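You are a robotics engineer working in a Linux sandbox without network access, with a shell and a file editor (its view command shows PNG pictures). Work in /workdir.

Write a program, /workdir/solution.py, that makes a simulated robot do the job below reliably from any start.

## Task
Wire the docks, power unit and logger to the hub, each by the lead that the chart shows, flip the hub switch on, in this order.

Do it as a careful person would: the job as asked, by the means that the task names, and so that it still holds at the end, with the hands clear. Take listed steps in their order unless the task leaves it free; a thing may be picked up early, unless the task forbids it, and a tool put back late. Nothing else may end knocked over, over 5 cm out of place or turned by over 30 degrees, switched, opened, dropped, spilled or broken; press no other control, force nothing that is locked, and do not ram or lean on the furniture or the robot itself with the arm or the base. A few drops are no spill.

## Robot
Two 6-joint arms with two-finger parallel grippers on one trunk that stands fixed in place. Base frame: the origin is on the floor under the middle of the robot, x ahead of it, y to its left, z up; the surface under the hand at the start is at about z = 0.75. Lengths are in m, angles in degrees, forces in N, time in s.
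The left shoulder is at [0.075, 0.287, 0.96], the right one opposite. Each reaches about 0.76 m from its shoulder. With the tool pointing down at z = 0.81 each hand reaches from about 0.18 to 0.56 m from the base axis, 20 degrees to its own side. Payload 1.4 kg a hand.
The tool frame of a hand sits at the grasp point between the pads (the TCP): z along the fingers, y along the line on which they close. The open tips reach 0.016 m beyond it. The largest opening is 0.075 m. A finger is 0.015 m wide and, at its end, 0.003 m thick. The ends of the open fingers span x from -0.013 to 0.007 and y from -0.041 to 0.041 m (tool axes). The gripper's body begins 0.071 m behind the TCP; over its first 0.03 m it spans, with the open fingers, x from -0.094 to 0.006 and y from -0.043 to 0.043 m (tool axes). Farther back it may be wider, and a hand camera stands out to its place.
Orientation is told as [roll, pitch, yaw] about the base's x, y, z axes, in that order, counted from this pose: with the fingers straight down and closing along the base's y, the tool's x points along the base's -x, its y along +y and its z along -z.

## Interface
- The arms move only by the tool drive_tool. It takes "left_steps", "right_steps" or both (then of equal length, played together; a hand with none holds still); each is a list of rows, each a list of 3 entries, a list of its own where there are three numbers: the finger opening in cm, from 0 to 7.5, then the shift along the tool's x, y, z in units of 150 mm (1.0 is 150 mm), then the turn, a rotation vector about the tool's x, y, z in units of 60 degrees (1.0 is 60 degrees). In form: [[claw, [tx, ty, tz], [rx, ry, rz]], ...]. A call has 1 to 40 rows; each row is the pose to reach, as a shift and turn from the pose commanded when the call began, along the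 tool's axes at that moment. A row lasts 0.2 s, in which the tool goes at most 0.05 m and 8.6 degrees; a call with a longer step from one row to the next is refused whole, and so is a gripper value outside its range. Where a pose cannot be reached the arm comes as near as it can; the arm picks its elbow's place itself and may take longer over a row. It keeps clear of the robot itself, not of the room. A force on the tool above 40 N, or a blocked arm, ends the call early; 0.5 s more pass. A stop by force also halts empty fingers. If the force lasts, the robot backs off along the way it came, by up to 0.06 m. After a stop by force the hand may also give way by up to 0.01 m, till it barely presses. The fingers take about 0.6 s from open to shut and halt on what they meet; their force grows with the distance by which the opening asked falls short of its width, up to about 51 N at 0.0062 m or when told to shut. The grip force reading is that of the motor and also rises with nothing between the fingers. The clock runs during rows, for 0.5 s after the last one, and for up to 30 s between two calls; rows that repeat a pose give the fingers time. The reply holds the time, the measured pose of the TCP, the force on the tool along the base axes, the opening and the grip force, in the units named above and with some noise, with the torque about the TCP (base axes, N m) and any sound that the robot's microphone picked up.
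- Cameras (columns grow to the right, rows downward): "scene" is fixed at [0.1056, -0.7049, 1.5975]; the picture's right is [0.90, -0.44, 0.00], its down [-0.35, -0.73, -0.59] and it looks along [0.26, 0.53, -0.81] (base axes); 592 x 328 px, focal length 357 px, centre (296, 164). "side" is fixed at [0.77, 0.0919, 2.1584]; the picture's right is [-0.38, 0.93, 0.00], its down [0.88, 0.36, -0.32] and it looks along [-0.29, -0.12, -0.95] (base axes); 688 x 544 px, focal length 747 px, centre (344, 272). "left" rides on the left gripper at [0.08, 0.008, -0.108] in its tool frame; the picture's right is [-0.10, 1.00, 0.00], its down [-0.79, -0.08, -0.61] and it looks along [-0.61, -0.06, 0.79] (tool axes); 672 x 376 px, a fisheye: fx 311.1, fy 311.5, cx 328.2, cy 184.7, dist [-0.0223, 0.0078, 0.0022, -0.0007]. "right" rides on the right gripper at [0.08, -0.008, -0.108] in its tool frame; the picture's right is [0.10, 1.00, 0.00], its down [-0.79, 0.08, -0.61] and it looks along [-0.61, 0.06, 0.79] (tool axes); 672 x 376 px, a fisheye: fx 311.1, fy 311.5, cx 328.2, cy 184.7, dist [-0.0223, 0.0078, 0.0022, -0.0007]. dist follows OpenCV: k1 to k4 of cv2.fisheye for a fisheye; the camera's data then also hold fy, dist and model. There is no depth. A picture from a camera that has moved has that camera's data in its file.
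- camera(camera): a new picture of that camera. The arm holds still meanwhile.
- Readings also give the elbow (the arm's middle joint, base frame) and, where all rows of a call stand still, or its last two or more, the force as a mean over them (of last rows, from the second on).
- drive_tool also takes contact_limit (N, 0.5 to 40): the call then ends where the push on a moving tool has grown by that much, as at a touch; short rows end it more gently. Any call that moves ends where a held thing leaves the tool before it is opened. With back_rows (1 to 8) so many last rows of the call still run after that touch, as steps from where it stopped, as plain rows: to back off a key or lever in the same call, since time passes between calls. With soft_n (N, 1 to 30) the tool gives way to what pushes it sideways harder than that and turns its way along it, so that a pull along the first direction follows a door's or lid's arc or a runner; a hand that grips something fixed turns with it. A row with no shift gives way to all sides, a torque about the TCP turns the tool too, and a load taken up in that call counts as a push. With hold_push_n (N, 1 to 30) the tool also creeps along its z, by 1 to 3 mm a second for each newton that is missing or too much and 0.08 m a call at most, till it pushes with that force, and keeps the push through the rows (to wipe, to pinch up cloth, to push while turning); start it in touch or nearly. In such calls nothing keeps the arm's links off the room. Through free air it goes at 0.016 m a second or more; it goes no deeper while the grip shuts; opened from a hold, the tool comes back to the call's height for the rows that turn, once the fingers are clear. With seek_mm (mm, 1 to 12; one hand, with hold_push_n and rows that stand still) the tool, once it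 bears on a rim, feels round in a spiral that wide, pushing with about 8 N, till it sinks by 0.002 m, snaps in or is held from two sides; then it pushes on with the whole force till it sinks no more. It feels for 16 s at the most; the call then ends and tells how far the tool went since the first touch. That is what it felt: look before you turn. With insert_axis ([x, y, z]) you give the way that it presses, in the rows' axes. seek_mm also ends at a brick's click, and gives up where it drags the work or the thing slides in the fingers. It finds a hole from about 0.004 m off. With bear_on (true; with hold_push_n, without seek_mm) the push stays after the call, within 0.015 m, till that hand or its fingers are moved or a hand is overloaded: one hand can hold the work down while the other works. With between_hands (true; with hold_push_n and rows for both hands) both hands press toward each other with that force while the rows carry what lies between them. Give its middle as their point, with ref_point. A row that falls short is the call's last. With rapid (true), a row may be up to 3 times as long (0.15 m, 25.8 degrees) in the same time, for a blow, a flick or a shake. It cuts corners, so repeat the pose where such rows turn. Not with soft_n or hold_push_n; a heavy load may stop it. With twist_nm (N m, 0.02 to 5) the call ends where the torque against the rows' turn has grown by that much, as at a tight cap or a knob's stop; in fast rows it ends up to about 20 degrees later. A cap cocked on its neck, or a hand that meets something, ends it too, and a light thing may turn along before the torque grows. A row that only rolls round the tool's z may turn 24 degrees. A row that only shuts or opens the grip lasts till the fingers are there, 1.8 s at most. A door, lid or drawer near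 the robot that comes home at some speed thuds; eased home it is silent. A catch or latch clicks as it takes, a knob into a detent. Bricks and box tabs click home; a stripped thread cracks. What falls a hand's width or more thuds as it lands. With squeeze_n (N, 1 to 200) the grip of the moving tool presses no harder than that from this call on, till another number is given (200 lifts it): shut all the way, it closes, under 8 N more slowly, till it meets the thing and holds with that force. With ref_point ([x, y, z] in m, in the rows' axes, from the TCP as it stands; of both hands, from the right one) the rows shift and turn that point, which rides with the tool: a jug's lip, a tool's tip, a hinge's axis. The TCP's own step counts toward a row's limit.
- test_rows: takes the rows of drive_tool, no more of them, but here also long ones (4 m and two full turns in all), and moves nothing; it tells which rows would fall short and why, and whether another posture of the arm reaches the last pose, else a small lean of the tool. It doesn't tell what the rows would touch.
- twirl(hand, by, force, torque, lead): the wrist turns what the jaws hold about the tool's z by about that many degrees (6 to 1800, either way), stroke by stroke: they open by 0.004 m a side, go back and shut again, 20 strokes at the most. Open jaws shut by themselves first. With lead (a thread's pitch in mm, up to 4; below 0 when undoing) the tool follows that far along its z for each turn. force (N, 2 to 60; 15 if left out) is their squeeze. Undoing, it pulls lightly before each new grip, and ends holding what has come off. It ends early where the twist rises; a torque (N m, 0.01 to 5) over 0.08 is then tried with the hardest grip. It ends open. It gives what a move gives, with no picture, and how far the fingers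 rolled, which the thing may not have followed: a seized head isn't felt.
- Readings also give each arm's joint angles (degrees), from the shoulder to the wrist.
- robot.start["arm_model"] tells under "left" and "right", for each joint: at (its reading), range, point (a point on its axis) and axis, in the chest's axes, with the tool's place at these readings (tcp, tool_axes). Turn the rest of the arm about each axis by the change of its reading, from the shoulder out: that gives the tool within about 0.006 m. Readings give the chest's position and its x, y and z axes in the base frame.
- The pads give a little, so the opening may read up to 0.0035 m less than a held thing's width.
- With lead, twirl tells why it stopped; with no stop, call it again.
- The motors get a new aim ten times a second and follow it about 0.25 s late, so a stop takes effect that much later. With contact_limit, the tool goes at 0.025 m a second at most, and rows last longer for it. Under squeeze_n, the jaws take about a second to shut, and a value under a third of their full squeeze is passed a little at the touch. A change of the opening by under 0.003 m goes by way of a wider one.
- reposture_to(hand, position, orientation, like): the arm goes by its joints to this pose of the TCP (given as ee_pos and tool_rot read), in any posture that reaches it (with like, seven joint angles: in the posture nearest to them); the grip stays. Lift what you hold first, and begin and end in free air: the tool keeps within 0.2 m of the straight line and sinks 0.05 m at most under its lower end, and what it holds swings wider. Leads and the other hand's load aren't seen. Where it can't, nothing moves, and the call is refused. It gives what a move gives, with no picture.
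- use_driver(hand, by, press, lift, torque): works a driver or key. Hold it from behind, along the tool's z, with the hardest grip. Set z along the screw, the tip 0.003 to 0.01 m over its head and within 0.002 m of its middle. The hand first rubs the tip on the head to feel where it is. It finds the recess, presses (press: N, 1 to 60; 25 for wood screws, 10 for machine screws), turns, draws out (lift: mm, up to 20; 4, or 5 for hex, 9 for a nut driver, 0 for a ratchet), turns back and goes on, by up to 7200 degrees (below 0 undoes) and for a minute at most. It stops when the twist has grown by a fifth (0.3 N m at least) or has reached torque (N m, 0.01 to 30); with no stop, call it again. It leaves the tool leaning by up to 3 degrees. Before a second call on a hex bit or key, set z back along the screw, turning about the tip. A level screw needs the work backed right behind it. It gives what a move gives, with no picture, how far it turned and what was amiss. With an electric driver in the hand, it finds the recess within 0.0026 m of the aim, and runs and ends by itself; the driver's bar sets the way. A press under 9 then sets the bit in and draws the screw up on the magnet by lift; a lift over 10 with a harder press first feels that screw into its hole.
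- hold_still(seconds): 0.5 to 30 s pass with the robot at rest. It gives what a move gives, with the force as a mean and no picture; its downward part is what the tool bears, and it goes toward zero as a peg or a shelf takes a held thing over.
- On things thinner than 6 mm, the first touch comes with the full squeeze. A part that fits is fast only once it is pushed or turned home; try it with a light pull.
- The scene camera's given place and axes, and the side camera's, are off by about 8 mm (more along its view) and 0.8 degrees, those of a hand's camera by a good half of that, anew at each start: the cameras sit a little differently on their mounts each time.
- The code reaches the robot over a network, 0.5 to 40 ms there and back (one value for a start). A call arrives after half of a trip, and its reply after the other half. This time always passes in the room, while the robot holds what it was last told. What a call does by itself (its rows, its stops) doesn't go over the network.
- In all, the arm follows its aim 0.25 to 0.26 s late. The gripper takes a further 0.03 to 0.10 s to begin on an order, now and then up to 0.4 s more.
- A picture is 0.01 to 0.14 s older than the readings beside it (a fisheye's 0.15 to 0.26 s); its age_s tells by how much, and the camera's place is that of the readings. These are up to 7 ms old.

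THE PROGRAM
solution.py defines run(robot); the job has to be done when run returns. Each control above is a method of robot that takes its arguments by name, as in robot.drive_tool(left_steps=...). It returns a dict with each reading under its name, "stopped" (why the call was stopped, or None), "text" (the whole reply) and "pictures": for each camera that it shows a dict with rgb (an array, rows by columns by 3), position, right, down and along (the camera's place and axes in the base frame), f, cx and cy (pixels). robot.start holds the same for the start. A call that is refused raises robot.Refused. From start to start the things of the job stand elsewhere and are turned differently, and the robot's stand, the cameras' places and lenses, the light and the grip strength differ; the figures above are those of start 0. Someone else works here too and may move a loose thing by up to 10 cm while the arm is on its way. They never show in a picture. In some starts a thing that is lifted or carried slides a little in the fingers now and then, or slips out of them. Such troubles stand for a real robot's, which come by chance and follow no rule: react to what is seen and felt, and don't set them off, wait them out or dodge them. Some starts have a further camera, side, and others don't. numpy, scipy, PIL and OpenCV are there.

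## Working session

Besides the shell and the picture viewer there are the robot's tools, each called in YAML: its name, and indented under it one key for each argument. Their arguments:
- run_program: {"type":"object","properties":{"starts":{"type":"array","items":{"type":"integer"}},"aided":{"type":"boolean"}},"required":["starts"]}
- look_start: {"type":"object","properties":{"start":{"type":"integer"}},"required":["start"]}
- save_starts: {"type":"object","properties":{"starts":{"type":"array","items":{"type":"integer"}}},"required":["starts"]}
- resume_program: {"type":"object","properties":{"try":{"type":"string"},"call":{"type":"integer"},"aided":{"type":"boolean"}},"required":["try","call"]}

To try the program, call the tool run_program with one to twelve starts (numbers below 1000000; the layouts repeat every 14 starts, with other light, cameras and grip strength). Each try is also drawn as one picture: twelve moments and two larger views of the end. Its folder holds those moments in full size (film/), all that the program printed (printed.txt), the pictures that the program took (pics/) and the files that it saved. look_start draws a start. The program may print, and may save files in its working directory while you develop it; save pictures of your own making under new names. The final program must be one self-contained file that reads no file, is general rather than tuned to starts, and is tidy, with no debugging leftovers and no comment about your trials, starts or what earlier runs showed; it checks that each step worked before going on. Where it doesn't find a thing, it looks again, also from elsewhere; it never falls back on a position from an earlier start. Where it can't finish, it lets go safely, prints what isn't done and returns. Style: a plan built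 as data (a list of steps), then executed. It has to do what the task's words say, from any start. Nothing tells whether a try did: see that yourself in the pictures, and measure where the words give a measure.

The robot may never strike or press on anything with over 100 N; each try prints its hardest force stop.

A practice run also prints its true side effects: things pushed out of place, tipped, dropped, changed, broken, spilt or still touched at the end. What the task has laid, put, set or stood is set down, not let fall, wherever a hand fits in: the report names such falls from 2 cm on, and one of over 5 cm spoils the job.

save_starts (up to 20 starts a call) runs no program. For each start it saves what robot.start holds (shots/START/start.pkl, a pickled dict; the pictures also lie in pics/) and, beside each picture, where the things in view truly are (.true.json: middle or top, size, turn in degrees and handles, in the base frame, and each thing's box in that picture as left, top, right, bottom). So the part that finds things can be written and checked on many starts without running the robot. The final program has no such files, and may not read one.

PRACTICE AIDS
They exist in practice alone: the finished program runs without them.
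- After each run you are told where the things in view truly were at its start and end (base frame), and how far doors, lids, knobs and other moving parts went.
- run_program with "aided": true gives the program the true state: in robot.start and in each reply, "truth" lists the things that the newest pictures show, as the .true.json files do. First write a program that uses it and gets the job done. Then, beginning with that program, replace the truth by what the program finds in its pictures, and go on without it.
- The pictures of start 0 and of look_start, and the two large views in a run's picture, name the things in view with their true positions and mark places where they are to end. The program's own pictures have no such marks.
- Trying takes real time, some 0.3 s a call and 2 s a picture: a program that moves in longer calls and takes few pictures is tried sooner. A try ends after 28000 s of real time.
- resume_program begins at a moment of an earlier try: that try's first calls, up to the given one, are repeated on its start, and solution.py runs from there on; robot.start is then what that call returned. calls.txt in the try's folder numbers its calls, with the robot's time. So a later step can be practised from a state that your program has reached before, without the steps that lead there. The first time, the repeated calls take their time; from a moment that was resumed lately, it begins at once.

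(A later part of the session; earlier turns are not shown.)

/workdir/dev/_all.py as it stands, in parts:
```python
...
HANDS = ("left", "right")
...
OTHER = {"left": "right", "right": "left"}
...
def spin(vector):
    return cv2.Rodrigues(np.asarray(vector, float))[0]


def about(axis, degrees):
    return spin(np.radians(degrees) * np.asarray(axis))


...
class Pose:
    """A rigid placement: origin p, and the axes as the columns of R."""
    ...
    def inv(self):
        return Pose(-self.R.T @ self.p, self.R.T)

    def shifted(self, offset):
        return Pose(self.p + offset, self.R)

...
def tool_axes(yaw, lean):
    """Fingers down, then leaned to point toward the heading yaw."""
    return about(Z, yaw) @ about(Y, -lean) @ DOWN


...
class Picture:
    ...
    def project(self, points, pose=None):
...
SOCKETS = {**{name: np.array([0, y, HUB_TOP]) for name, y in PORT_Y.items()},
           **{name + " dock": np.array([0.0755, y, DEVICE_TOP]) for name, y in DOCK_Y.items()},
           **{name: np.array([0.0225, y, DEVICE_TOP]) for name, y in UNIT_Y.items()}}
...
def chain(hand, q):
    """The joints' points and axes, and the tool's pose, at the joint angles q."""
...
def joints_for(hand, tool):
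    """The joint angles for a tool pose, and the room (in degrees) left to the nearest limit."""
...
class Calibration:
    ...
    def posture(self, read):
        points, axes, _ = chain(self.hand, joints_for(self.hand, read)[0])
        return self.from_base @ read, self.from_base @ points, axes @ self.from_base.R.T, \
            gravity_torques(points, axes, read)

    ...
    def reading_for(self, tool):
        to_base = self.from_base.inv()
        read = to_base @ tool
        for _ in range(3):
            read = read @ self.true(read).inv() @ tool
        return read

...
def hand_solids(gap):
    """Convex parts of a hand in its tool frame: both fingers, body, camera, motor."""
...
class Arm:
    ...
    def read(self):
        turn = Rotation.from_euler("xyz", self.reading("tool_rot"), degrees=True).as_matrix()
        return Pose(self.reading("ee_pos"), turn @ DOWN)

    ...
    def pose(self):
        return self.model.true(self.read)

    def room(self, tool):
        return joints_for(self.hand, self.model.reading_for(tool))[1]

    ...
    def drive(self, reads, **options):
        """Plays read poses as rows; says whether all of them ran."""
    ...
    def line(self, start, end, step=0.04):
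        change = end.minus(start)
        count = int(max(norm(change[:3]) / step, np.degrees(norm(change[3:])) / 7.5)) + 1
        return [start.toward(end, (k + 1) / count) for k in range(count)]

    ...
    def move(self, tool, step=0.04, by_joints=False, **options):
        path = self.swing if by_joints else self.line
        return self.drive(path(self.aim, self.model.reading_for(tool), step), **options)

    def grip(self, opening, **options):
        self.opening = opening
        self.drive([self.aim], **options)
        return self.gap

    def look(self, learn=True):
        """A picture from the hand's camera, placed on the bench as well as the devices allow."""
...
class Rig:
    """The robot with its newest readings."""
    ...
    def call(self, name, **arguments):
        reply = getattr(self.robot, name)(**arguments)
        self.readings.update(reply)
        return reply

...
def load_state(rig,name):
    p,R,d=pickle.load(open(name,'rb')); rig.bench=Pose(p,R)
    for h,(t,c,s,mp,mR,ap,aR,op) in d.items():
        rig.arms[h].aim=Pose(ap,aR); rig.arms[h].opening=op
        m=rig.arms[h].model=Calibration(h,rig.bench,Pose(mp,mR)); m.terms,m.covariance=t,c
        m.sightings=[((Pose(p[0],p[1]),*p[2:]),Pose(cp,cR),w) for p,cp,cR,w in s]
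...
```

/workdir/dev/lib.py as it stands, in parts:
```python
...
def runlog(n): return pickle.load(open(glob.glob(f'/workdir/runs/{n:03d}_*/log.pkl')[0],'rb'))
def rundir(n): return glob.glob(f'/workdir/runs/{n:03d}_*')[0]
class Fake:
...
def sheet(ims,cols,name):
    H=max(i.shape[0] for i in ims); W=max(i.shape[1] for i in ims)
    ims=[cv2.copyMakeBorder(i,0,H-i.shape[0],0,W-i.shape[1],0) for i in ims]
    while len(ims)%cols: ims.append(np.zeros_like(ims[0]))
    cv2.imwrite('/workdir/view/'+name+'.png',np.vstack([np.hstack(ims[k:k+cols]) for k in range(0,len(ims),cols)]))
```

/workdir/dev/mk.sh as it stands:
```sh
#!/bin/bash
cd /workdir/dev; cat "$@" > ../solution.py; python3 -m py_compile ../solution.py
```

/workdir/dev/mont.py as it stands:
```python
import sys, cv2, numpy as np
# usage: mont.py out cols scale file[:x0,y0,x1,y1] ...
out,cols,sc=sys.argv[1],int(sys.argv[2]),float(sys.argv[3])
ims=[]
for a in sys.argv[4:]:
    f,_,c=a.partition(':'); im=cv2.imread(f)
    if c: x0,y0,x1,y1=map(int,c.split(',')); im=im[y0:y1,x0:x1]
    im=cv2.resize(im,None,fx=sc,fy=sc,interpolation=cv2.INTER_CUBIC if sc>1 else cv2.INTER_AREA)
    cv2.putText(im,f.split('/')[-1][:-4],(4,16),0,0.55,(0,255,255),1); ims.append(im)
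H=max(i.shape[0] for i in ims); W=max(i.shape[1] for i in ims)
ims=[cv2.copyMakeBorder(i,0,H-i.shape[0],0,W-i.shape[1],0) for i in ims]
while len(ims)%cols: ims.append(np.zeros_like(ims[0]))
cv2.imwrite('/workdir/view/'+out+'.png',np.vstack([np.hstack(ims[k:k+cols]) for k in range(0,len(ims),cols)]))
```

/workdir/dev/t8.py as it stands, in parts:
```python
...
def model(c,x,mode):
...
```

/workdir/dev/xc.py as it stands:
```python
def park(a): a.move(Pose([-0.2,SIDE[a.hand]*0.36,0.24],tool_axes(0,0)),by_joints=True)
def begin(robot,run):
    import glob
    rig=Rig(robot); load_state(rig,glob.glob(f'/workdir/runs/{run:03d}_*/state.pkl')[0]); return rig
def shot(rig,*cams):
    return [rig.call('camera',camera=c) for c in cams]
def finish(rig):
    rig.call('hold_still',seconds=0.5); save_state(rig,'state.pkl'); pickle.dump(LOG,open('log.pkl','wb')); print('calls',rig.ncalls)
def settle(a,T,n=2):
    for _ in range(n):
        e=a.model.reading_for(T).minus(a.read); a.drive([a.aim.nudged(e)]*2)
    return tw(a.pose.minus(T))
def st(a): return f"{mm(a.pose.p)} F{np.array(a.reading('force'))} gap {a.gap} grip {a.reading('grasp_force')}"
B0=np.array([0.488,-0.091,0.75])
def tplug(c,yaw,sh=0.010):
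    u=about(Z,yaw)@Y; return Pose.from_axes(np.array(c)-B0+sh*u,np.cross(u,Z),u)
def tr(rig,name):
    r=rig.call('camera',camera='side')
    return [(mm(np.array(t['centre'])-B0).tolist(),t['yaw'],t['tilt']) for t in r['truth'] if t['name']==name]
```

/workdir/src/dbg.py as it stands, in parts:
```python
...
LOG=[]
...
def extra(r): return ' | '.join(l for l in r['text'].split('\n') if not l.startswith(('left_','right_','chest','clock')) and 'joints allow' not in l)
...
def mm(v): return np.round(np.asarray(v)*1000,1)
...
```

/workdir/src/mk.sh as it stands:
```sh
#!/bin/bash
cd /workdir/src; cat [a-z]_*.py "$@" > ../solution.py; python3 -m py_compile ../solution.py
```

View /workdir/view/a.png

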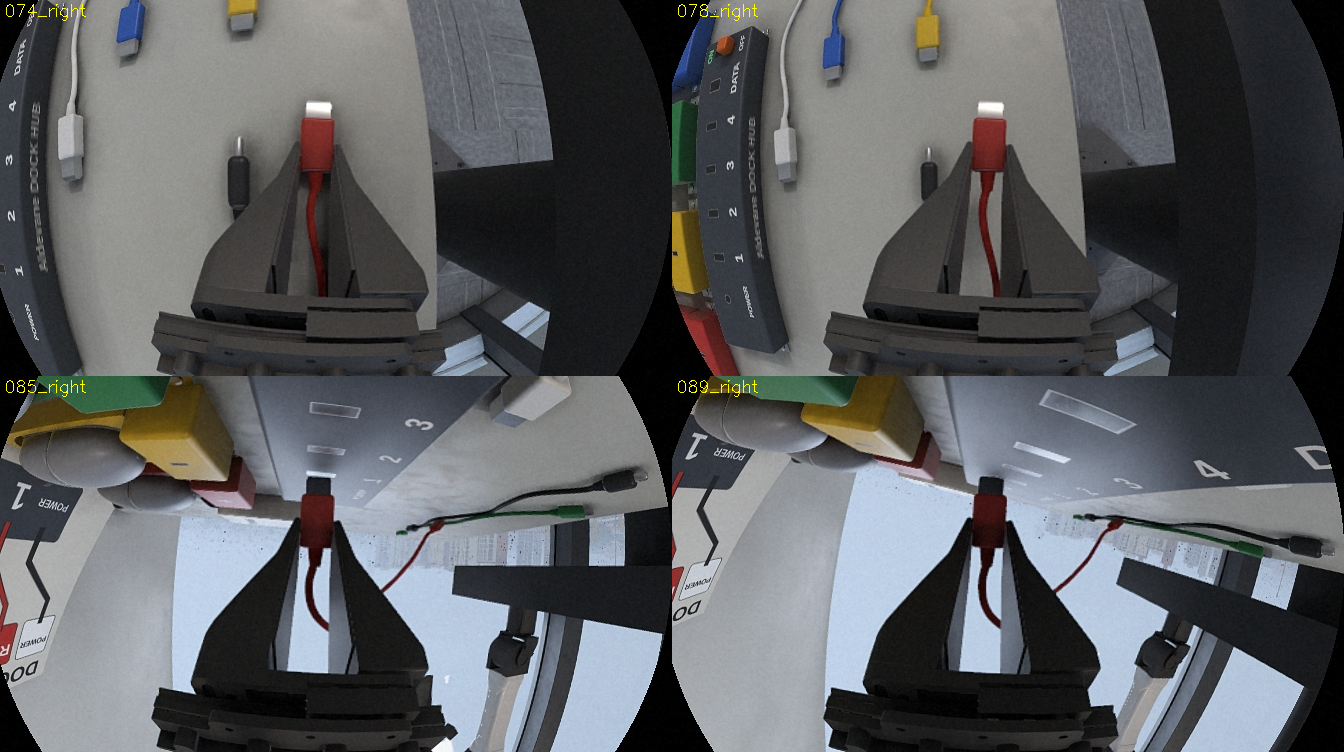

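```bash
cd /workdir; cat > dev/x2.py <<'EOF'
def run(robot):
    rig=begin(robot,12); a=rig.arms['right']; b=rig.arms['left']; a.aim=a.read
    base=a.aim
    a.drive(a.line(base,base.shifted(-0.012*Z),0.003)); print(st(a),tr(rig,'red plug')[0]); a.look(False)
    base=base.shifted(-0.016*Z)
    for k in range(8):
        rows=[base.shifted([ (-0.003+0.0008*k+0.0001*j),0.004*y,0]) for j,y in enumerate((.5,1,.5,0,-.5,-1,-.5,0))]
        a.drive(rows); print(k,st(a),extra(LOG[-1][2]),tr(rig,'red plug')[0])
    a.look(False)
    for k in range(1,6):
        a.drive([base.shifted(-0.005*k*Z)]*2); print(k,st(a),extra(LOG[-1][2]),tr(rig,'red plug')[0])
    a.look(False)
    finish(rig)
EOF
src/mk.sh dbg.py ../dev/xc.py ../dev/x2.py
```

```text
(no output)
```

resume_program:
  try: "012_start0"
  call: 68
  aided: true

```text
start 0: the program ran to its end; ended at 101 s after 32 calls; force stops 0; side effects: ww red lead a is still touched; picture: runs/013_start0/film.png
truly, at the start (base frame, m): red lead middle [0.281, 0.067, 0.752]; red plug middle [0.269, -0.095, 0.754], turned 171.0 degrees; red plug middle [0.273, 0.229, 0.754], turned 2.0 degrees; yellow lead middle [0.307, -0.35, 0.752]; yellow plug middle [0.306, -0.185, 0.754], turned 1.0 degrees; yellow plug middle [0.31, -0.514, 0.754], turned -179.0 degrees; green lead middle [0.294, 0.172, 0.754]; green plug middle [0.256, 0.012, 0.755], turned 166.0 degrees; green plug middle [0.333, 0.331, 0.754], turned -14.0 degrees; blue lead middle [0.386, -0.348, 0.752]; blue plug middle [0.379, -0.184, 0.754], turned 2.0 degrees; blue plug middle [0.391, -0.512, 0.754], turned -178.0 degrees; black lead middle [0.319, 0.084, 0.753]; black plug middle [0.31, -0.081, 0.755], turned 177.0 degrees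; black plug middle [0.329, 0.249, 0.755], turned -3.0 degrees; white lead middle [0.43, -0.282, 0.753]
truly, at the end (base frame, m): red lead middle [0.429, 0.055, 0.832]; red plug middle [0.497, -0.033, 0.8], turned -177.0 degrees; red plug middle [0.336, 0.159, 0.762], turned 49.0 degrees; yellow lead middle [0.307, -0.35, 0.752]; yellow plug middle [0.306, -0.185, 0.754], turned 1.0 degrees; yellow plug middle [0.31, -0.514, 0.754], turned -179.0 degrees; green lead middle [0.312, 0.159, 0.754]; green plug middle [0.263, 0.006, 0.755], turned 149.0 degrees; green plug middle [0.329, 0.322, 0.754], turned -3.0 degrees; blue lead middle [0.386, -0.348, 0.752]; blue plug middle [0.379, -0.184, 0.754], turned 2.0 degrees; blue plug middle [0.391, -0.512, 0.754], turned -178.0 degrees; black lead middle [0.322, 0.083, 0.753]; black plug middle [0.31, -0.081, 0.755], turned 177.0 degrees; black plug middle [0.338, 0.247, 0.755], turned -3.0 degrees; white lead middle [0.43, -0.282, 0.753]
[ 0.7 30.6 60.3] F[-2.4 -0.8  2.5] gap 0.0147 grip 51.5 ([2.0, 52.0, 50.0], -177.0, 4)
0 [-0.3 32.4 60.1] F[-0.8 -1.   4.4] gap 0.0147 grip 51.2  ([2.0, 52.0, 50.0], -177.0, 4)
1 [-0.1 32.4 60.1] F[-1.8 -0.9  2.4] gap 0.0147 grip 51.0  ([2.0, 53.0, 50.0], -177.0, 4)
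2 [ 0.4 32.9 60. ] F[-2.7 -0.5  2.9] gap 0.0147 grip 50.8  ([2.0, 53.0, 50.0], -177.0, 3)
3 [ 0.5 33.3 59.9] F[-2.7 -0.5  2.4] gap 0.0147 grip 51.1  ([2.0, 54.0, 50.0], -177.0, 3)
4 [ 0.  33.6 60. ] F[-2.3 -1.1  2.5] gap 0.0147 grip 51.0  ([2.0, 54.0, 50.0], -177.0, 3)
5 [ 0.4 33.2 59.9] F[-0.9 -2.3  3. ] gap 0.0147 grip 51.2  ([2.0, 54.0, 50.0], -177.0, 3)
6 [ 2.8 33.4 60.3] F[-2.7 -1.1  3.1] gap 0.0147 grip 51.4  ([4.0, 55.0, 50.0], -177.0, 3)
7 [ 3.5 34.1 60.5] F[ 0.4 -1.   2.1] gap 0.0147 grip 50.9  ([5.0, 56.0, 50.0], -177.0, 3)
1 [ 3.3 34.9 60. ] F[ 0.5 -0.3  4. ] gap 0.0147 grip 51.3  ([5.0, 56.0, 50.0], -177.0, 4)
2 [ 3.9 35.8 59.7] F[-1.8 -0.8  4.8] gap 0.0147 grip 51.5  ([6.0, 56.0, 50.0], -177.0, 4)
3 [ 4.5 36.1 59.3] F[-1.3 -1.1  4.6] gap 0.0147 grip 51.0  ([6.0, 57.0, 50.0], -177.0, 4)
4 [ 5.5 36.7 58.5] F[-1.6 -1.3  6.9] gap 0.0147 grip 50.6  ([7.0, 57.0, 50.0], -177.0, 5)
5 [ 6.1 37.3 58.1] F[-1.2 -2.6  8. ] gap 0.0147 grip 51.3  ([8.0, 58.0, 50.0], -177.0, 5)
calls 32
```

```bash
cd /workdir/runs/013_start0/pics; python3 ../../../dev/mont.py a 3 2.5 $(ls *_right.png | tail -3 | sed 's/$/:230,0,410,200/') 
```

```text
(no output)
```

View /workdir/view/a.png

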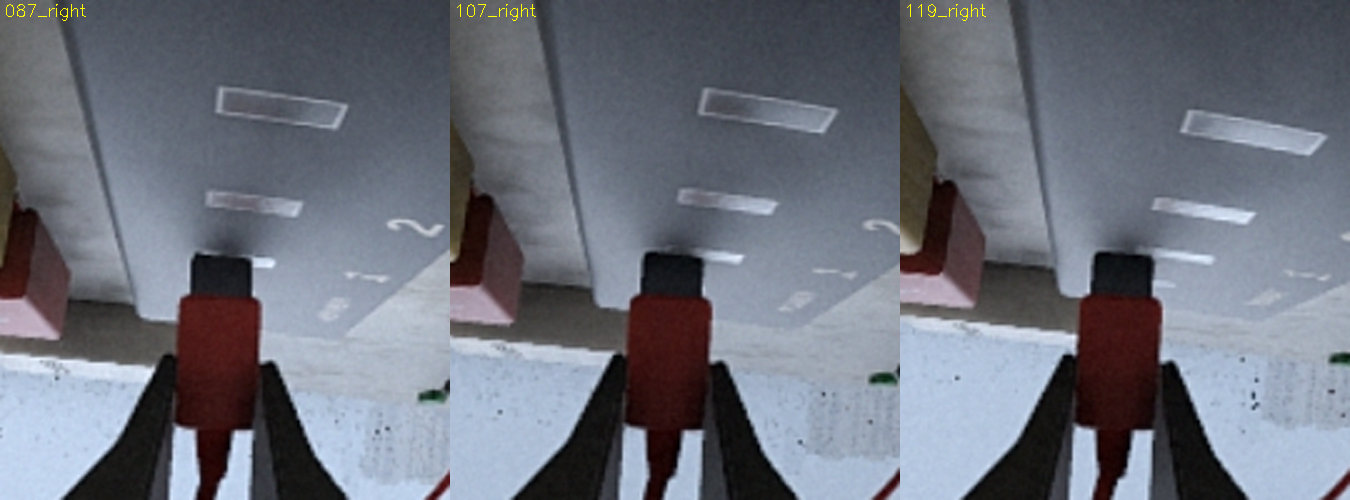

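```bash
cd /workdir; cat > dev/u5.py <<'EOF'
from lib import *
R=Fake(0); rig=Rig(R); D=[]
for run in(11,12):
  load_state(rig,rundir(6)+'/state.pkl'); a=rig.arms['right']; aim=a.aim
  for name,ar,r in runlog(run):
    rig.readings.update(r)
    if name=='drive_tool':
        if 'seek_mm' in ar: break
        row=ar['right_steps'][-1]; aim=aim@Pose(np.array(row[1])*.15,spin(np.radians(np.array(row[2])*60)))
        qc=joints_for('right',aim)[0]; q=joints_for('right',a.read)[0]; P,A,T=chain('right',q)
        F=np.array(r['right_force']); M=np.array(r['right_moment'])
        tau=np.cross(A,T.p-P)@F+A@M; D.append(np.r_[qc-q,tau])
D=np.array(D)
for j in range(6):
    x=np.radians(D[:,j]); y=-D[:,6+j]; k=np.polyfit(x,y,1); print(j+1,k.round(2),'resid',np.std(y-np.polyval(k,x)).round(3),'dq range',D[:,j].min().round(2),D[:,j].max().round(2),'free sd',D[42:66,j].std().round(2),D[42:66,j].mean().round(2))
print(D[:32].round(2))
print(D[32:56,:6].round(2))
EOF
cd dev; python3 u5.py
```

```text
1 [40.41 -0.02] resid 0.287 dq range -0.28 0.49 free sd 0.1 0.02
2 [70.23 -0.1 ] resid 0.469 dq range -0.92 6.1 free sd 0.25 0.11
3 [58.08  0.09] resid 0.492 dq range -0.76 1.28 free sd 0.2 -0.2
4 [13.68 -0.06] resid 0.318 dq range -7.61 0.5 free sd 0.17 0.18
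5 [8.67 0.02] resid 0.107 dq range -0.58 1.78 free sd 0.1 -0.19
6 [5.03 0.  ] resid 0.053 dq range -0.57 0.86 free sd 0.13 -0.03
[[ 0.09 -0.05  0.15 -0.21 -0.06  0.37  0.36  0.3   0.53  0.26  0.12 -0.08]
 [ 0.13  1.6   0.18 -1.23  0.19  0.18  0.22 -2.24 -0.32  0.63 -0.15 -0.1 ]
 [ 0.19  3.14  0.39 -2.41  0.37  0.   -0.35 -3.98 -1.16  0.69 -0.25 -0.03]
 [ 0.34  4.88  0.87 -5.24  1.15 -0.15 -0.61 -6.05 -1.54  1.26 -0.38 -0.01]
 [ 0.35  5.37  0.93 -5.91  1.22 -0.2  -0.54 -6.25 -1.49  1.37 -0.28 -0.07]
 [ 0.45  5.71  1.1  -6.77  1.65 -0.1  -0.93 -6.92 -1.68  1.5  -0.23 -0.07]
 [ 0.45  6.1   1.28 -7.61  1.78 -0.21 -0.73 -7.7  -1.95  1.65 -0.35 -0.01]
 [ 0.49  1.39  1.04 -2.25  1.58  0.05  0.43 -2.44 -0.75  0.42 -0.33  0.01]
 [ 0.07  0.15  0.46 -0.08  0.91  0.33 -0.24 -1.14 -1.38 -0.62 -0.17  0.06]
 [ 0.12  0.32  0.83 -0.12  1.37  0.69  0.37 -0.92 -0.68 -0.17 -0.11 -0.01]
 [ 0.1   2.44  0.85 -1.97  1.35  0.51 -0.04 -3.38 -1.03  0.48 -0.18 -0.06]
 [ 0.05  2.92  0.93 -2.57  1.34  0.58  0.01 -4.27 -1.41  0.56 -0.26 -0.05]
 [ 0.07  3.48  0.84 -3.12  1.42  0.39  0.08 -4.77 -1.23  0.88 -0.28 -0.06]
 [-0.02  3.98  0.91 -3.68  1.42  0.23  0.16 -5.49 -1.86  0.66 -0.28 -0.05]
 [ 0.08  0.17  0.57 -0.22  0.59 -0.1  -0.49 -0.98 -1.61 -0.86 -0.06  0.12]
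 [ 0.2  -0.01 -0.21  0.21  0.17  0.    0.01  0.29  0.02 -0.13  0.04 -0.  ]
 [-0.   -0.07 -0.19  0.07 -0.12 -0.04  0.18  0.37  0.11 -0.09  0.03  0.02]
 [ 0.    0.28  0.1  -0.17 -0.13 -0.08 -0.04  0.05  0.09  0.05 -0.01 -0.01]
 [-0.03  0.55  0.   -0.22 -0.1  -0.15  0.27  0.08  0.69  0.57 -0.06 -0.08]
 [-0.02  0.98  0.05 -0.6  -0.08 -0.17 -0.   -0.75 -0.21  0.19 -0.14  0.01]
 [ 0.02  1.49  0.09 -1.13  0.03 -0.05 -0.16 -1.13 -0.13  0.43 -0.16 -0.08]
 [ 0.06 -0.54 -0.28  0.03 -0.1  -0.06 -0.32  0.11 -0.19 -0.24  0.2   0.  ]
 [ 0.39 -0.29 -0.09  0.18  0.11  0.15  0.08 -0.32 -0.96 -0.66 -0.14  0.14]
 [ 0.25 -0.36 -0.19  0.05  0.1   0.26 -0.51 -0.16 -0.21 -0.11  0.2   0.02]
 [ 0.06  0.35  0.34 -0.47  0.08  0.15 -0.56 -0.    0.03  0.07  0.22 -0.02]
 [ 0.04  0.36  0.25 -0.48  0.07  0.14  0.31 -0.43 -0.31 -0.06 -0.16 -0.02]
 [ 0.06  0.47  0.02 -0.38  0.07  0.16  0.12 -0.63 -0.21  0.13 -0.13  0.04]
 [ 0.02  0.98  0.17 -1.04  0.07  0.11 -0.07 -1.09 -0.23  0.32 -0.1  -0.06]
 [-0.04  0.04 -0.76  0.31  0.13 -0.08  0.26  0.16 -0.07 -0.15 -0.05  0.03]
 [ 0.1   0.57 -0.41  0.32  0.05  0.1  -0.02  0.34  0.63  0.38 -0.02 -0.09]
 [ 0.22  0.33  0.07 -0.28  0.11  0.23  0.09  0.17  0.29  0.18 -0.08 -0.05]
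 [ 0.1   0.54  0.31 -0.39  0.1   0.14 -0.   -0.67 -0.39 -0.04  0.01 -0.01]]
[[ 0.08  0.9   0.57 -0.91  0.1   0.16]
 [ 0.12  1.08  0.57 -0.78  0.09  0.19]
 [ 0.26  1.55  0.72 -1.4   0.09  0.23]
 [ 0.02 -0.92  0.29 -0.41  0.03  0.1 ]
 [-0.01  0.41 -0.3   0.3   0.05  0.2 ]
 [ 0.04  0.27  0.01 -0.05  0.11  0.09]
 [ 0.06  0.47  0.12 -0.3   0.11  0.06]
 [ 0.1   0.69  0.09 -0.04  0.13  0.15]
 [ 0.12  1.13  0.25 -0.59  0.13  0.11]
 [ 0.09  1.54  0.44 -1.17  0.02  0.18]
 [ 0.09 -0.37 -0.31  0.08 -0.04  0.15]
 [ 0.14 -0.13 -0.13  0.12 -0.17  0.11]
 [ 0.04  0.25  0.19 -0.17 -0.22  0.  ]
 [-0.02  0.43 -0.08 -0.09 -0.25 -0.05]
 [-0.01  0.32 -0.24  0.04 -0.3  -0.09]
 [-0.09  0.41 -0.32  0.15 -0.3  -0.12]
 [-0.16  0.57 -0.59  0.23 -0.34 -0.17]
 [-0.09  0.41 -0.32  0.15 -0.3  -0.12]
 [-0.02  0.27 -0.02  0.02 -0.25 -0.05]
 [ 0.1   0.17 -0.06  0.18 -0.19  0.05]
 [ 0.02 -0.   -0.14  0.16 -0.28 -0.01]
 [ 0.04  0.02 -0.22  0.24 -0.21  0.09]
 [ 0.2   0.13 -0.42  0.42 -0.03  0.24]
 [ 0.21  0.27 -0.51  0.39  0.01  0.18]]
```

```bash
cd /workdir; cat >> dev/xc.py <<'EOF'
KJ=np.array([80,80,80,11,10,10.])
def pressed(a,read,tip,F):
    q=joints_for(a.hand,read)[0]; P,A,T=chain(a.hand,q)
    return chain(a.hand,q+np.degrees(np.cross(A,read@tip-P)@F/KJ))[2]
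EOF
cat > dev/x2.py <<'EOF'
def run(robot):
    rig=begin(robot,12); a=rig.arms['right']; b=rig.arms['left']; a.aim=a.read
    T=a.pose; tip=Pose([0.0007,0.0306,0.0603],T.R).inv()@np.array([0.0026,0.052,0.0267])
    S=SOCKETS['1']; R=about(Z,-3)@T.R; T=Pose(S-R@tip,R); bias=np.zeros(3)
    def err(): return a.pose@tip-S
    def go(z,F,amp,n=12):
        base=a.model.reading_for(T.shifted(bias+z*Z))
        rows=[pressed(a,base.shifted(amp*(1-k/n)*np.array([np.cos(k*1.9),np.sin(k*1.9),0])),tip,-F*Z) for k in range(n+1)]
        a.drive(a.line(a.aim,rows[0],0.004)+rows); print(z,F,mm(err()),mm(bias),st(a),extra(LOG[-1][2]))
    for k in range(3):
        go(0.003,0,0.003,8); bias-=0.8*(err()-0.003*Z)
    a.look(False)
    for k in range(6):
        go(0,2,0.003); e=err(); bias[:2]-=0.7*e[:2]
        if e[2]<-0.002: break
    a.look(False); print(tr(rig,'red plug')[0])
    for F in(3,6,10,15,20):
        go(err()[2],F,0.002,6); print(tr(rig,'red plug')[0])
    a.look(False)
    finish(rig)
EOF
src/mk.sh dbg.py ../dev/xc.py ../dev/x2.py
```

```text
(no output)
```

resume_program:
  try: "012_start0"
  call: 68
  aided: true

```text
start 0: the program ran to its end; ended at 122 s after 24 calls; force stops 0; side effects: ww red lead a is still touched; picture: runs/014_start0/film.png
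truly, at the start (base frame, m): red lead middle [0.281, 0.067, 0.752]; red plug middle [0.269, -0.095, 0.754], turned 171.0 degrees; red plug middle [0.273, 0.229, 0.754], turned 2.0 degrees; yellow lead middle [0.307, -0.35, 0.752]; yellow plug middle [0.306, -0.185, 0.754], turned 1.0 degrees; yellow plug middle [0.31, -0.514, 0.754], turned -179.0 degrees; green lead middle [0.294, 0.172, 0.754]; green plug middle [0.256, 0.012, 0.755], turned 166.0 degrees; green plug middle [0.333, 0.331, 0.754], turned -14.0 degrees; blue lead middle [0.386, -0.348, 0.752]; blue plug middle [0.379, -0.184, 0.754], turned 2.0 degrees; blue plug middle [0.391, -0.512, 0.754], turned -178.0 degrees; black lead middle [0.319, 0.084, 0.753]; black plug middle [0.31, -0.081, 0.755], turned 177.0 degrees; black plug middle [0.329, 0.249, 0.755], turned -3.0 degrees; white lead middle [0.43, -0.282, 0.753]
truly, at the end (base frame, m): red lead middle [0.428, 0.054, 0.829]; red plug middle [0.487, -0.039, 0.791], turned 179.0 degrees; red plug middle [0.336, 0.159, 0.762], turned 49.0 degrees; yellow lead middle [0.307, -0.35, 0.752]; yellow plug middle [0.306, -0.185, 0.754], turned 1.0 degrees; yellow plug middle [0.31, -0.514, 0.754], turned -179.0 degrees; green lead middle [0.312, 0.159, 0.754]; green plug middle [0.263, 0.006, 0.755], turned 149.0 degrees; green plug middle [0.329, 0.322, 0.754], turned -3.0 degrees; blue lead middle [0.386, -0.348, 0.752]; blue plug middle [0.379, -0.184, 0.754], turned 2.0 degrees; blue plug middle [0.391, -0.512, 0.754], turned -178.0 degrees; black lead middle [0.322, 0.083, 0.753]; black plug middle [0.31, -0.081, 0.755], turned 177.0 degrees; black plug middle [0.338, 0.247, 0.755], turned -3.0 degrees; white lead middle [0.43, -0.282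, 0.753]
0.003 0 [0.9 1.  0.8] [0. 0. 0.] [-2.1 30.6 61.1] F[-0.3 -0.4  0.6] gap 0.0147 grip 51.5 
0.003 0 [-1.  -1.5  1.6] [-0.7 -0.8  1.7] [-3.8 28.2 61.9] F[-0.2  0.3 -0.1] gap 0.0147 grip 51.4 
0.003 0 [-0.  -0.9  3.1] [0.1 0.4 2.8] [-2.9 28.8 63.4] F[0.  0.7 0.2] gap 0.0147 grip 50.9 
0 2 [ 0.7 -0.7  0.8] [0.1 1.1 2.7] [-2.3 29.1 61.1] F[-0.4 -0.6  1.7] gap 0.0147 grip 51.5 
0 2 [ 0.8 -0.2  0.9] [-0.4  1.5  2.7] [-2.3 29.6 61.2] F[-0.4  0.7  2.2] gap 0.0147 grip 50.6 
0 2 [ 1.2 -0.2  0.8] [-0.9  1.6  2.7] [-2.  29.6 61.2] F[1.2 0.5 1.6] gap 0.0147 grip 50.9 
0 2 [ 0.8 -0.3  0.8] [-1.8  1.8  2.7] [-2.6 29.5 61.1] F[-1.4  0.1  1.5] gap 0.0147 grip 51.5 
0 2 [0.5 0.2 0.7] [-2.3  2.   2.7] [-2.9 30.1 61. ] F[ 0.7 -1.1  1.9] gap 0.0147 grip 51.5 
0 2 [ 0.6 -0.6  0.6] [-2.7  1.8  2.7] [-2.8 29.3 61. ] F[-2.   0.5  2.5] gap 0.0147 grip 51.2 
([0.0, 49.0, 50.0], 180.0, 4)
0.0006204799049389989 3 [ 0.1 -0.5  0.6] [-3.1  2.2  2.7] [-3.4 29.3 60.9] F[-0.9  0.3  1.9] gap 0.0147 grip 51.4 
([0.0, 49.0, 50.0], 179.0, 4)
0.0005808857405710521 6 [ 0.4 -1.2 -0.7] [-3.1  2.2  2.7] [-3.1 28.8 59.7] F[0.  1.  6.5] gap 0.0147 grip 51.3 
([0.0, 50.0, 50.0], 179.0, 3)
-0.0006651659148752681 10 [-0.2 -1.3 -5.7] [-3.1  2.2  2.7] [-3.5 29.1 54.9] F[1.  1.3 8.2] gap 0.0147 grip 50.8 
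([-1.0, 52.0, 46.0], 179.0, 3)
-0.005748017816656931 15 [ -1.2  -2.5 -11.8] [-3.1  2.2  2.7] [-4.7 28.1 48.9] F[-1.1  0.4 13.5] gap 0.0147 grip 50.9 heard: snap
([-1.0, 52.0, 41.0], 179.0, 3)
-0.011808865384215793 20 [ -2.7  -2.3 -13.6] [-3.1  2.2  2.7] [-5.6 28.2 47.2] F[-1.4 -1.3 20.4] gap 0.0147 grip 51.1 
([-1.0, 52.0, 41.0], 179.0, 2)
calls 24
```

```bash
cd /workdir/runs/014_start0/pics; python3 ../../../dev/mont.py a 3 2.5 $(ls *_right.png | tail -3 | sed 's/$/:230,0,410,200/') 
```

```text
(no output)
```

View /workdir/view/a.png

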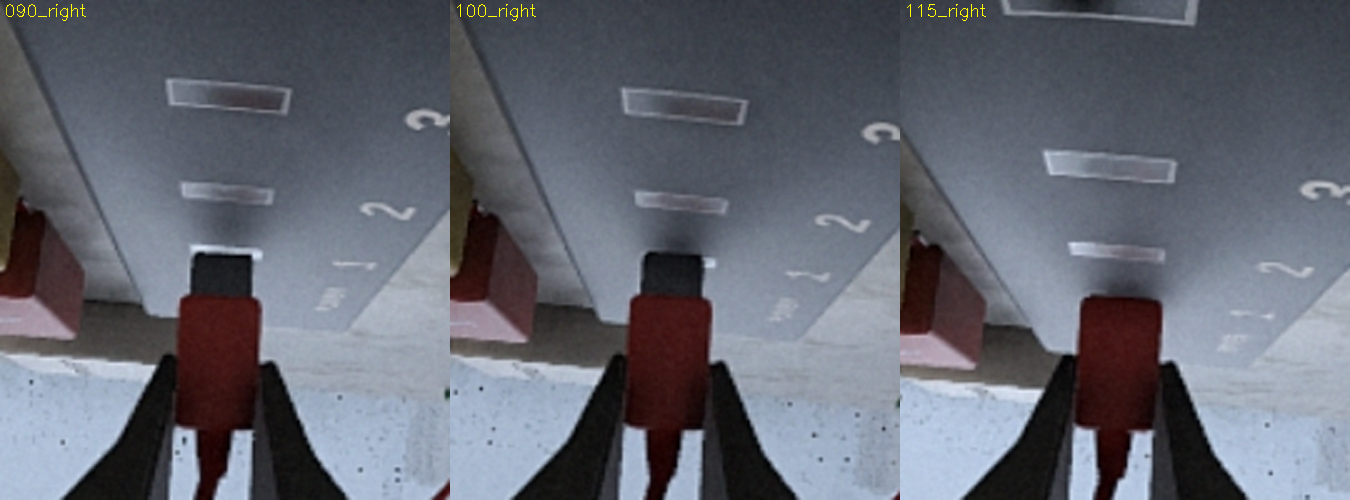

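```bash
cd /workdir; cat > dev/x2.py <<'EOF'
def run(robot):
    rig=begin(robot,14); a=rig.arms['right']; b=rig.arms['left']
    a.drive(a.line(a.aim,a.read.shifted(0.003*Z),0.01)); print(st(a),tr(rig,'red plug'))
    a.grip(0.03); print(st(a),tr(rig,'red plug'))
    a.move(a.pose@Pose([0,0,-0.05]),step=0.015); a.move(a.pose.shifted(0.05*Z)); print(st(a),tr(rig,'red plug'))
    a.opening=0.075
    for T in(Pose([-0.12,0.05,0.13],tool_axes(50,40)),Pose([-0.12,0.1,0.13],tool_axes(70,10))):
        print(a.room(T)); a.move(T,by_joints=True); print(a.look().quality)
    park(a)
    for T in(Pose([-0.12,0.17,0.13],tool_axes(0,30)),Pose([-0.12,0.25,0.1],tool_axes(-50,0))):
        print(b.room(T)); b.move(T,by_joints=True); print(b.look().quality)
    park(b); shot(rig,'scene','side')
    finish(rig)
EOF
src/mk.sh dbg.py ../dev/xc.py ../dev/x2.py; tail -1 runs/014_start0/calls.txt
```

```text
92 121.7 s hold_still
```

resume_program:
  try: "014_start0"
  call: 92
  aided: true

```text
start 0: the program ran to its end; ended at 145 s after 20 calls; force stops 0; side effects: none; picture: runs/015_start0/film.png
truly, at the start (base frame, m): red lead middle [0.281, 0.067, 0.752]; red plug middle [0.269, -0.095, 0.754], turned 171.0 degrees; red plug middle [0.273, 0.229, 0.754], turned 2.0 degrees; yellow lead middle [0.307, -0.35, 0.752]; yellow plug middle [0.306, -0.185, 0.754], turned 1.0 degrees; yellow plug middle [0.31, -0.514, 0.754], turned -179.0 degrees; green lead middle [0.294, 0.172, 0.754]; green plug middle [0.256, 0.012, 0.755], turned 166.0 degrees; green plug middle [0.333, 0.331, 0.754], turned -14.0 degrees; blue lead middle [0.386, -0.348, 0.752]; blue plug middle [0.379, -0.184, 0.754], turned 2.0 degrees; blue plug middle [0.391, -0.512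, 0.754], turned -178.0 degrees; black lead middle [0.319, 0.084, 0.753]; black plug middle [0.31, -0.081, 0.755], turned 177.0 degrees; black plug middle [0.329, 0.249, 0.755], turned -3.0 degrees; white lead middle [0.43, -0.282, 0.753]
truly, at the end (base frame, m): red lead middle [0.428, 0.054, 0.829]; red plug middle [0.487, -0.039, 0.791], turned 179.0 degrees; red plug middle [0.336, 0.159, 0.762], turned 49.0 degrees; yellow lead middle [0.307, -0.35, 0.752]; yellow plug middle [0.306, -0.185, 0.754], turned 1.0 degrees; yellow plug middle [0.31, -0.514, 0.754], turned -179.0 degrees; green lead middle [0.312, 0.159, 0.754]; green plug middle [0.263, 0.006, 0.755], turned 149.0 degrees; green plug middle [0.329, 0.322, 0.754], turned -3.0 degrees; blue lead middle [0.386, -0.348, 0.752]; blue plug middle [0.379, -0.184, 0.754], turned 2.0 degrees; blue plug middle [0.391, -0.512, 0.754], turned -178.0 degrees; black lead middle [0.322, 0.083, 0.753]; black plug middle [0.31, -0.081, 0.755], turned 177.0 degrees; black plug middle [0.338, 0.247, 0.755], turned -3.0 degrees; white lead middle [0.43, -0.282, 0.753]
[-2.6 30.6 52.3] F[-0.6  0.4 -1.1] gap 0.0147 grip 51.0 [([-1.0, 52.0, 41.0], 179.0, 2), ([-152.0, 250.0, 12.0], 49.0, 62)]
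[-3.9 29.  51. ] F[-1.3  0.6 -0.4] gap 0.0297 grip 0.0 [([-1.0, 52.0, 41.0], 179.0, 2), ([-152.0, 250.0, 12.0], 49.0, 62)]
[ -4.2 -12.  120.2] F[ 0.  -0.1 -1. ] gap 0.0297 grip 0.2 [([-1.0, 52.0, 41.0], 179.0, 2), ([-152.0, 250.0, 12.0], 49.0, 62)]
52.17294221214324
(65, 0.7222222222222222)
27.079439861120008
(46, 0.7666666666666667)
49.9345377559103
(107, 0.6993464052287581)
40.52678044195319
(12, 0.631578947368421)
calls 20
```

```bash
cd /workdir/runs/015_start0/pics; python3 ../../../dev/mont.py a 2 1 $(ls *_right.png | tail -2) $(ls *_left.png | tail -2) $(ls *scene.png | tail -1) $(ls *side.png | tail -1):0,100,672,476
```

```text
(no output)
```

View /workdir/view/a.png

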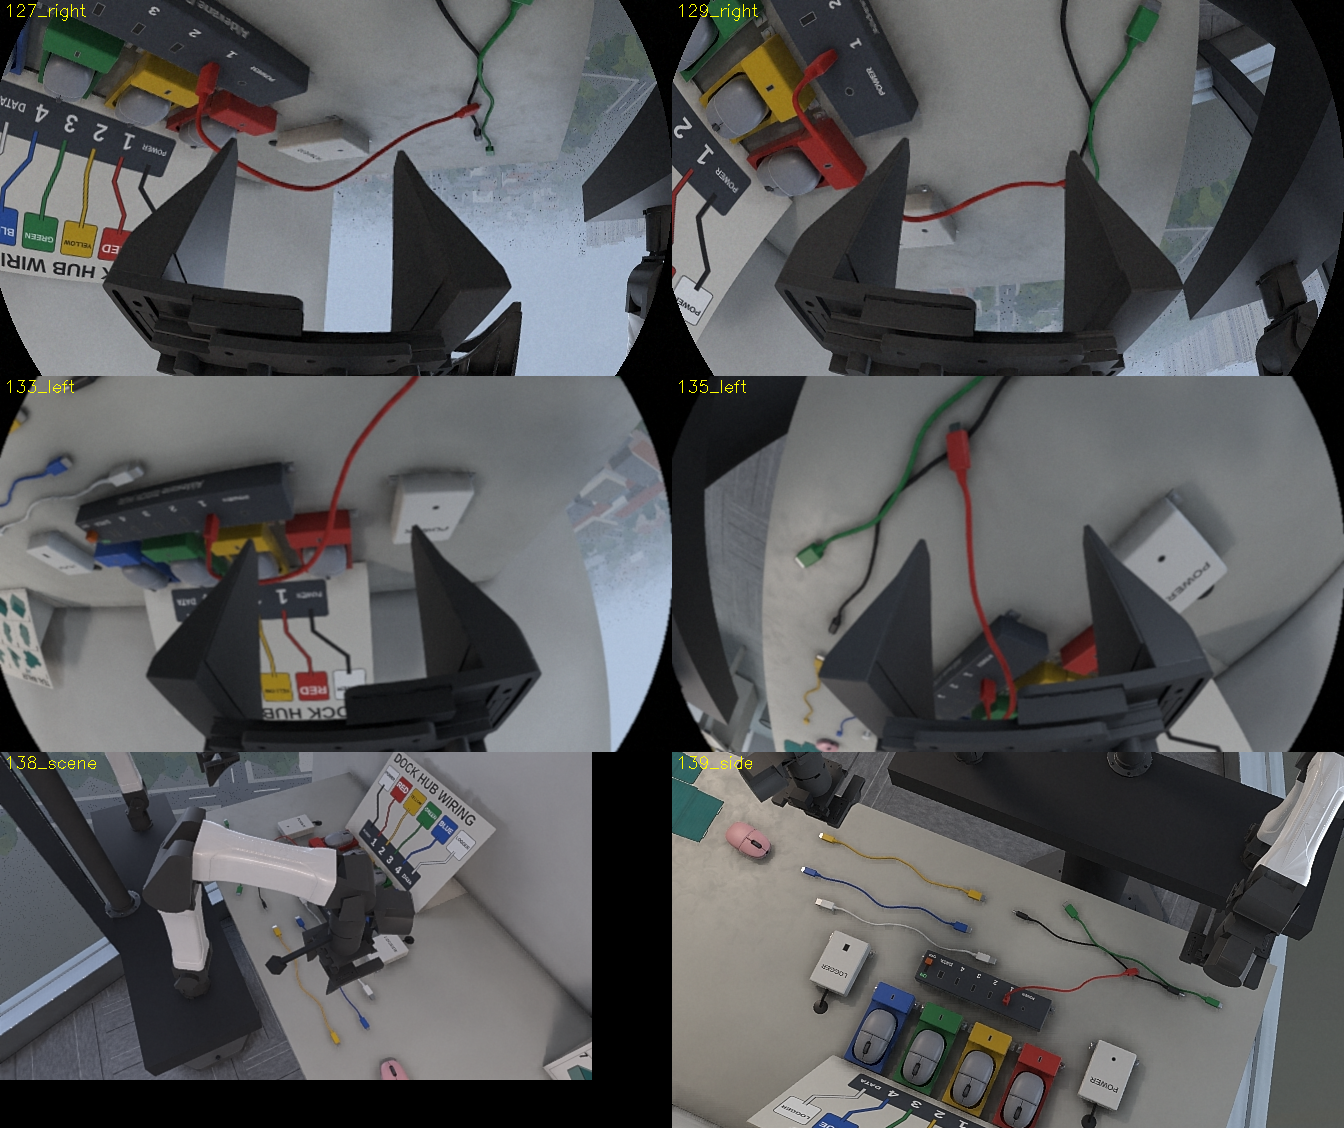

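```bash
cd /workdir; cat > dev/x2.py <<'EOF'
def run(robot):
    rig=begin(robot,6); a=rig.arms['right']; b=rig.arms['left']
    P=np.array([-0.13,0.06,0.16])
    A=Pose(P,tool_axes(-90,45)); b.opening=0.012; print(b.room(A)); b.move(A,by_joints=True); settle(b,A)
    a.opening=0.02
    for yaw,lean in((90,45),(0,45)):
        R=tool_axes(yaw,lean); B=Pose(P-0.12*R[:,2],R); print(a.room(B)); a.move(B,by_joints=True); settle(a,B)
        tipL=b.read@[0,0,0.012]
        for off in([0,0,0],[0.02,0,0],[-0.02,0,0],[0,-0.02,0],[0,0,-0.03],[0.04,0,0]):
            reads=[Pose(tipL+off-d*a.aim.R[:,2],a.aim.R) for d in np.arange(0.08,-0.02,-0.003)]
            r=rig.call('test_rows',right_steps=[a.row(x) for x in reads]); print(off,r['text'][:400])
        print('read-true',mm(rig.bench@a.pose.p-a.read.p),mm(rig.bench@b.pose.p-b.read.p))
    finish(rig)
EOF
src/mk.sh dbg.py ../dev/xc.py ../dev/x2.py
```

```text
(no output)
```

resume_program:
  try: "006_start0"
  call: 47

```text
start 0: the program ran to its end; ended at 74 s after 22 calls; force stops 0; side effects: none; picture: runs/016_start0/film.png
truly, at the start (base frame, m): red lead middle [0.281, 0.067, 0.752]; red plug middle [0.269, -0.095, 0.754], turned 171.0 degrees; red plug middle [0.273, 0.229, 0.754], turned 2.0 degrees; yellow lead middle [0.307, -0.35, 0.752]; yellow plug middle [0.306, -0.185, 0.754], turned 1.0 degrees; yellow plug middle [0.31, -0.514, 0.754], turned -179.0 degrees; green lead middle [0.294, 0.172, 0.754]; green plug middle [0.256, 0.012, 0.755], turned 166.0 degrees; green plug middle [0.333, 0.331, 0.754], turned -14.0 degrees; blue lead middle [0.386, -0.348, 0.752]; blue plug middle [0.379, -0.184, 0.754], turned 2.0 degrees; blue plug middle [0.391, -0.512, 0.754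], turned -178.0 degrees; black lead middle [0.319, 0.084, 0.753]; black plug middle [0.31, -0.081, 0.755], turned 177.0 degrees; black plug middle [0.329, 0.249, 0.755], turned -3.0 degrees; white lead middle [0.43, -0.282, 0.753]
truly, at the end (base frame, m): red lead middle [0.281, 0.067, 0.752]; red plug middle [0.269, -0.095, 0.754], turned 171.0 degrees; red plug middle [0.273, 0.229, 0.754], turned 2.0 degrees; yellow lead middle [0.307, -0.35, 0.752]; yellow plug middle [0.306, -0.185, 0.754], turned 1.0 degrees; yellow plug middle [0.31, -0.514, 0.754], turned -179.0 degrees; green lead middle [0.294, 0.172, 0.754]; green plug middle [0.256, 0.012, 0.755], turned 166.0 degrees; green plug middle [0.333, 0.331, 0.754], turned -14.0 degrees; blue lead middle [0.386, -0.348, 0.752]; blue plug middle [0.379, -0.184, 0.754], turned 2.0 degrees; blue plug middle [0.391, -0.512, 0.754], turned -178.0 degrees; black lead middle [0.319, 0.084, 0.753]; black plug middle [0.31, -0.081, 0.755], turned 177.0 degrees; black plug middle [0.329, 0.249, 0.755], turned -3.0 degrees; white lead middle [0.43, -0.282, 0.753]
38.22661748396213
26.58159003144803
[0, 0, 0] every row is in reach
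[0.02, 0, 0] every row is in reach
[-0.02, 0, 0] every row is in reach
[0, -0.02, 0] every row is in reach
[0, 0, -0.03] every row is in reach
[0.04, 0, 0] every row is in reach
read-true [ 8.1 -5.3  1.3] [ 16.4   3.8 -10.7]
31.96176599767412
[0, 0, 0] right hand would fall short: row 13, 14, 15, 16, 17, 18, 19, 20, 21, 22, 23, 24, 25, 26, 27, 28, 29, 30, 31, 32, 33, 34 (row 13: the arm would meet the other arm; short by 0.005 m and 0.0 degrees; no clear posture reaches the last pose from here; it does with the tool turned by [11.0, 0.0, 10.0] degrees about the base axes)
[0.02, 0, 0] right hand would fall short: row 4, 5, 6, 7, 8, 9, 10, 11, 12, 13, 14, 15, 16, 17, 18, 19, 20, 21, 22, 23, 24, 25, 26, 27, 28, 29, 30, 31, 32, 33, 34 (row 4: the arm would meet the other arm; short by 0.003 m and 0.0 degrees; no clear posture reaches the last pose from here; it does with the tool turned by [15.0, 22.0, 14.0] degrees about the base axes)
[-0.02, 0, 0] right hand would fall short: row 30, 31, 32, 33, 34 (row 30: the arm would meet the other arm; short by 0.004 m and 0.0 degrees; no clear posture reaches the last pose from here; it does with the tool turned by [11.0, 0.0, 10.0] degrees about the base axes)
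[0, -0.02, 0] right hand would fall short: row 32, 33, 34 (row 32: the arm would meet the other arm; short by 0.005 m and 0.0 degrees; no clear posture reaches the last pose from here; it does with the tool turned by [8.0, 11.0, 7.0] degrees about the base axes)
[0, 0, -0.03] right hand would fall short: row 23, 24, 25, 26, 27, 28, 29, 30, 31, 32, 33, 34 (row 23: the arm would meet the other arm; short by 0.004 m and 0.0 degrees; no clear posture reaches the last pose from here; it does with the tool turned by [0.0, -15.0, 0.0] degrees about the base axes)
[0.04, 0, 0] right hand would fall short: row 1, 2, 3, 4, 5, 6, 7, 8, 9, 10, 11, 12, 13, 14, 15, 16, 17, 18, 19, 20, 21, 22, 23, 24, 25, 26, 27, 28, 29, 30, 31, 32, 33, 34 (row 1: the arm would meet the other arm; short by 0.012 m and 0.0 degrees; no clear posture reaches the last pose from here; it does with the tool turned by [15.0, 22.0, 14.0] degrees about the base axes)
read-true [5.1 0.6 5.5] [ 16.4   3.8 -10.7]
calls 22
```

```bash
cd /workdir; cat > dev/x2.py <<'EOF'
def run(robot):
    rig=begin(robot,6); a=rig.arms['right']; b=rig.arms['left']
    P=np.array([-0.13,0.2,0.1])
    B=Pose([-0.13,-0.05,0.1],tool_axes(80,50)); print(a.room(B)); a.opening=0.075; a.move(B,by_joints=True); settle(a,B,1)
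    b.opening=0.015
    for yaw,lean in((0,0),(-90,0),(0,40),(50,0),(-45,-20)):
        A=Pose(P,tool_axes(yaw,lean)); print(b.room(A)); b.move(A,by_joints=True); print(extra(LOG[-1][2])); b.drive([b.aim]); a.look(False)
    finish(rig)
EOF
src/mk.sh dbg.py ../dev/xc.py ../dev/x2.py
cat > dev/u6.py <<'EOF'
from lib import *
R=Fake(0); rig=Rig(R); load_state(rig,rundir(6)+'/state.pkl'); ims=[]
for name,a,r in runlog(int(sys.argv[1])):
    if name=='camera' and a['camera'] in HANDS:
        h=a['camera']; R.next=r; p=rig.arms[h].look(learn=False); o=rig.arms[OTHER[h]]; sc=2
        im=cv2.resize((255*(p.rgb[::-1,::-1,::-1]/255.)**0.6).astype(np.uint8),None,fx=sc,fy=sc,interpolation=cv2.INTER_CUBIC)
        for s in hand_solids(o.gap):
            s=o.pose@s; t=np.linspace(0,1,5)[:,None,None,None]; s=(s[:,None]*t+s[None]*(1-t)).reshape(-1,3)
            u=(p.size-1-p.project(s))*sc; cv2.polylines(im,[cv2.convexHull(np.rint(u).astype(np.int32))],True,(0,255,255),1)
        P,A,T=o.model.posture(o.read)[1:3]+(0,)
        for q in P: cv2.circle(im,tuple(np.rint((p.size-1-p.project(q))*sc).astype(int)),4,(0,0,255),-1)
        ims.append(im[:,350:1050])
    else: rig.readings.update(r)
sheet(ims,3,'a')
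EOF
```

```text
(no output)
```

resume_program:
  try: "006_start0"
  call: 47

```text
start 0: the program ran to its end; ended at 79 s after 18 calls; force stops 0; side effects: none; picture: runs/017_start0/film.png
truly, at the start (base frame, m): red lead middle [0.281, 0.067, 0.752]; red plug middle [0.269, -0.095, 0.754], turned 171.0 degrees; red plug middle [0.273, 0.229, 0.754], turned 2.0 degrees; yellow lead middle [0.307, -0.35, 0.752]; yellow plug middle [0.306, -0.185, 0.754], turned 1.0 degrees; yellow plug middle [0.31, -0.514, 0.754], turned -179.0 degrees; green lead middle [0.294, 0.172, 0.754]; green plug middle [0.256, 0.012, 0.755], turned 166.0 degrees; green plug middle [0.333, 0.331, 0.754], turned -14.0 degrees; blue lead middle [0.386, -0.348, 0.752]; blue plug middle [0.379, -0.184, 0.754], turned 2.0 degrees; blue plug middle [0.391, -0.512, 0.754], turned -178.0 degrees; black lead middle [0.319, 0.084, 0.753]; black plug middle [0.31, -0.081, 0.755], turned 177.0 degrees; black plug middle [0.329, 0.249, 0.755], turned -3.0 degrees; white lead middle [0.43, -0.282, 0.753]
truly, at the end (base frame, m): red lead middle [0.281, 0.067, 0.752]; red plug middle [0.269, -0.095, 0.754], turned 171.0 degrees; red plug middle [0.273, 0.229, 0.754], turned 2.0 degrees; yellow lead middle [0.307, -0.35, 0.752]; yellow plug middle [0.306, -0.185, 0.754], turned 1.0 degrees; yellow plug middle [0.31, -0.514, 0.754], turned -179.0 degrees; green lead middle [0.294, 0.172, 0.754]; green plug middle [0.256, 0.012, 0.755], turned 166.0 degrees; green plug middle [0.333, 0.331, 0.754], turned -14.0 degrees; blue lead middle [0.386, -0.348, 0.752]; blue plug middle [0.379, -0.184, 0.754], turned 2.0 degrees; blue plug middle [0.391, -0.512, 0.754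], turned -178.0 degrees; black lead middle [0.319, 0.084, 0.753]; black plug middle [0.31, -0.081, 0.755], turned 177.0 degrees; black plug middle [0.329, 0.249, 0.755], turned -3.0 degrees; white lead middle [0.43, -0.282, 0.753]
23.819458041044307
38.92954756401708

40.10647740176006

38.841781419383835

40.37701241167554

11.820400601076813

calls 18
```

```bash
cd /workdir/dev; python3 u6.py 17
```

```text
(no output)
```

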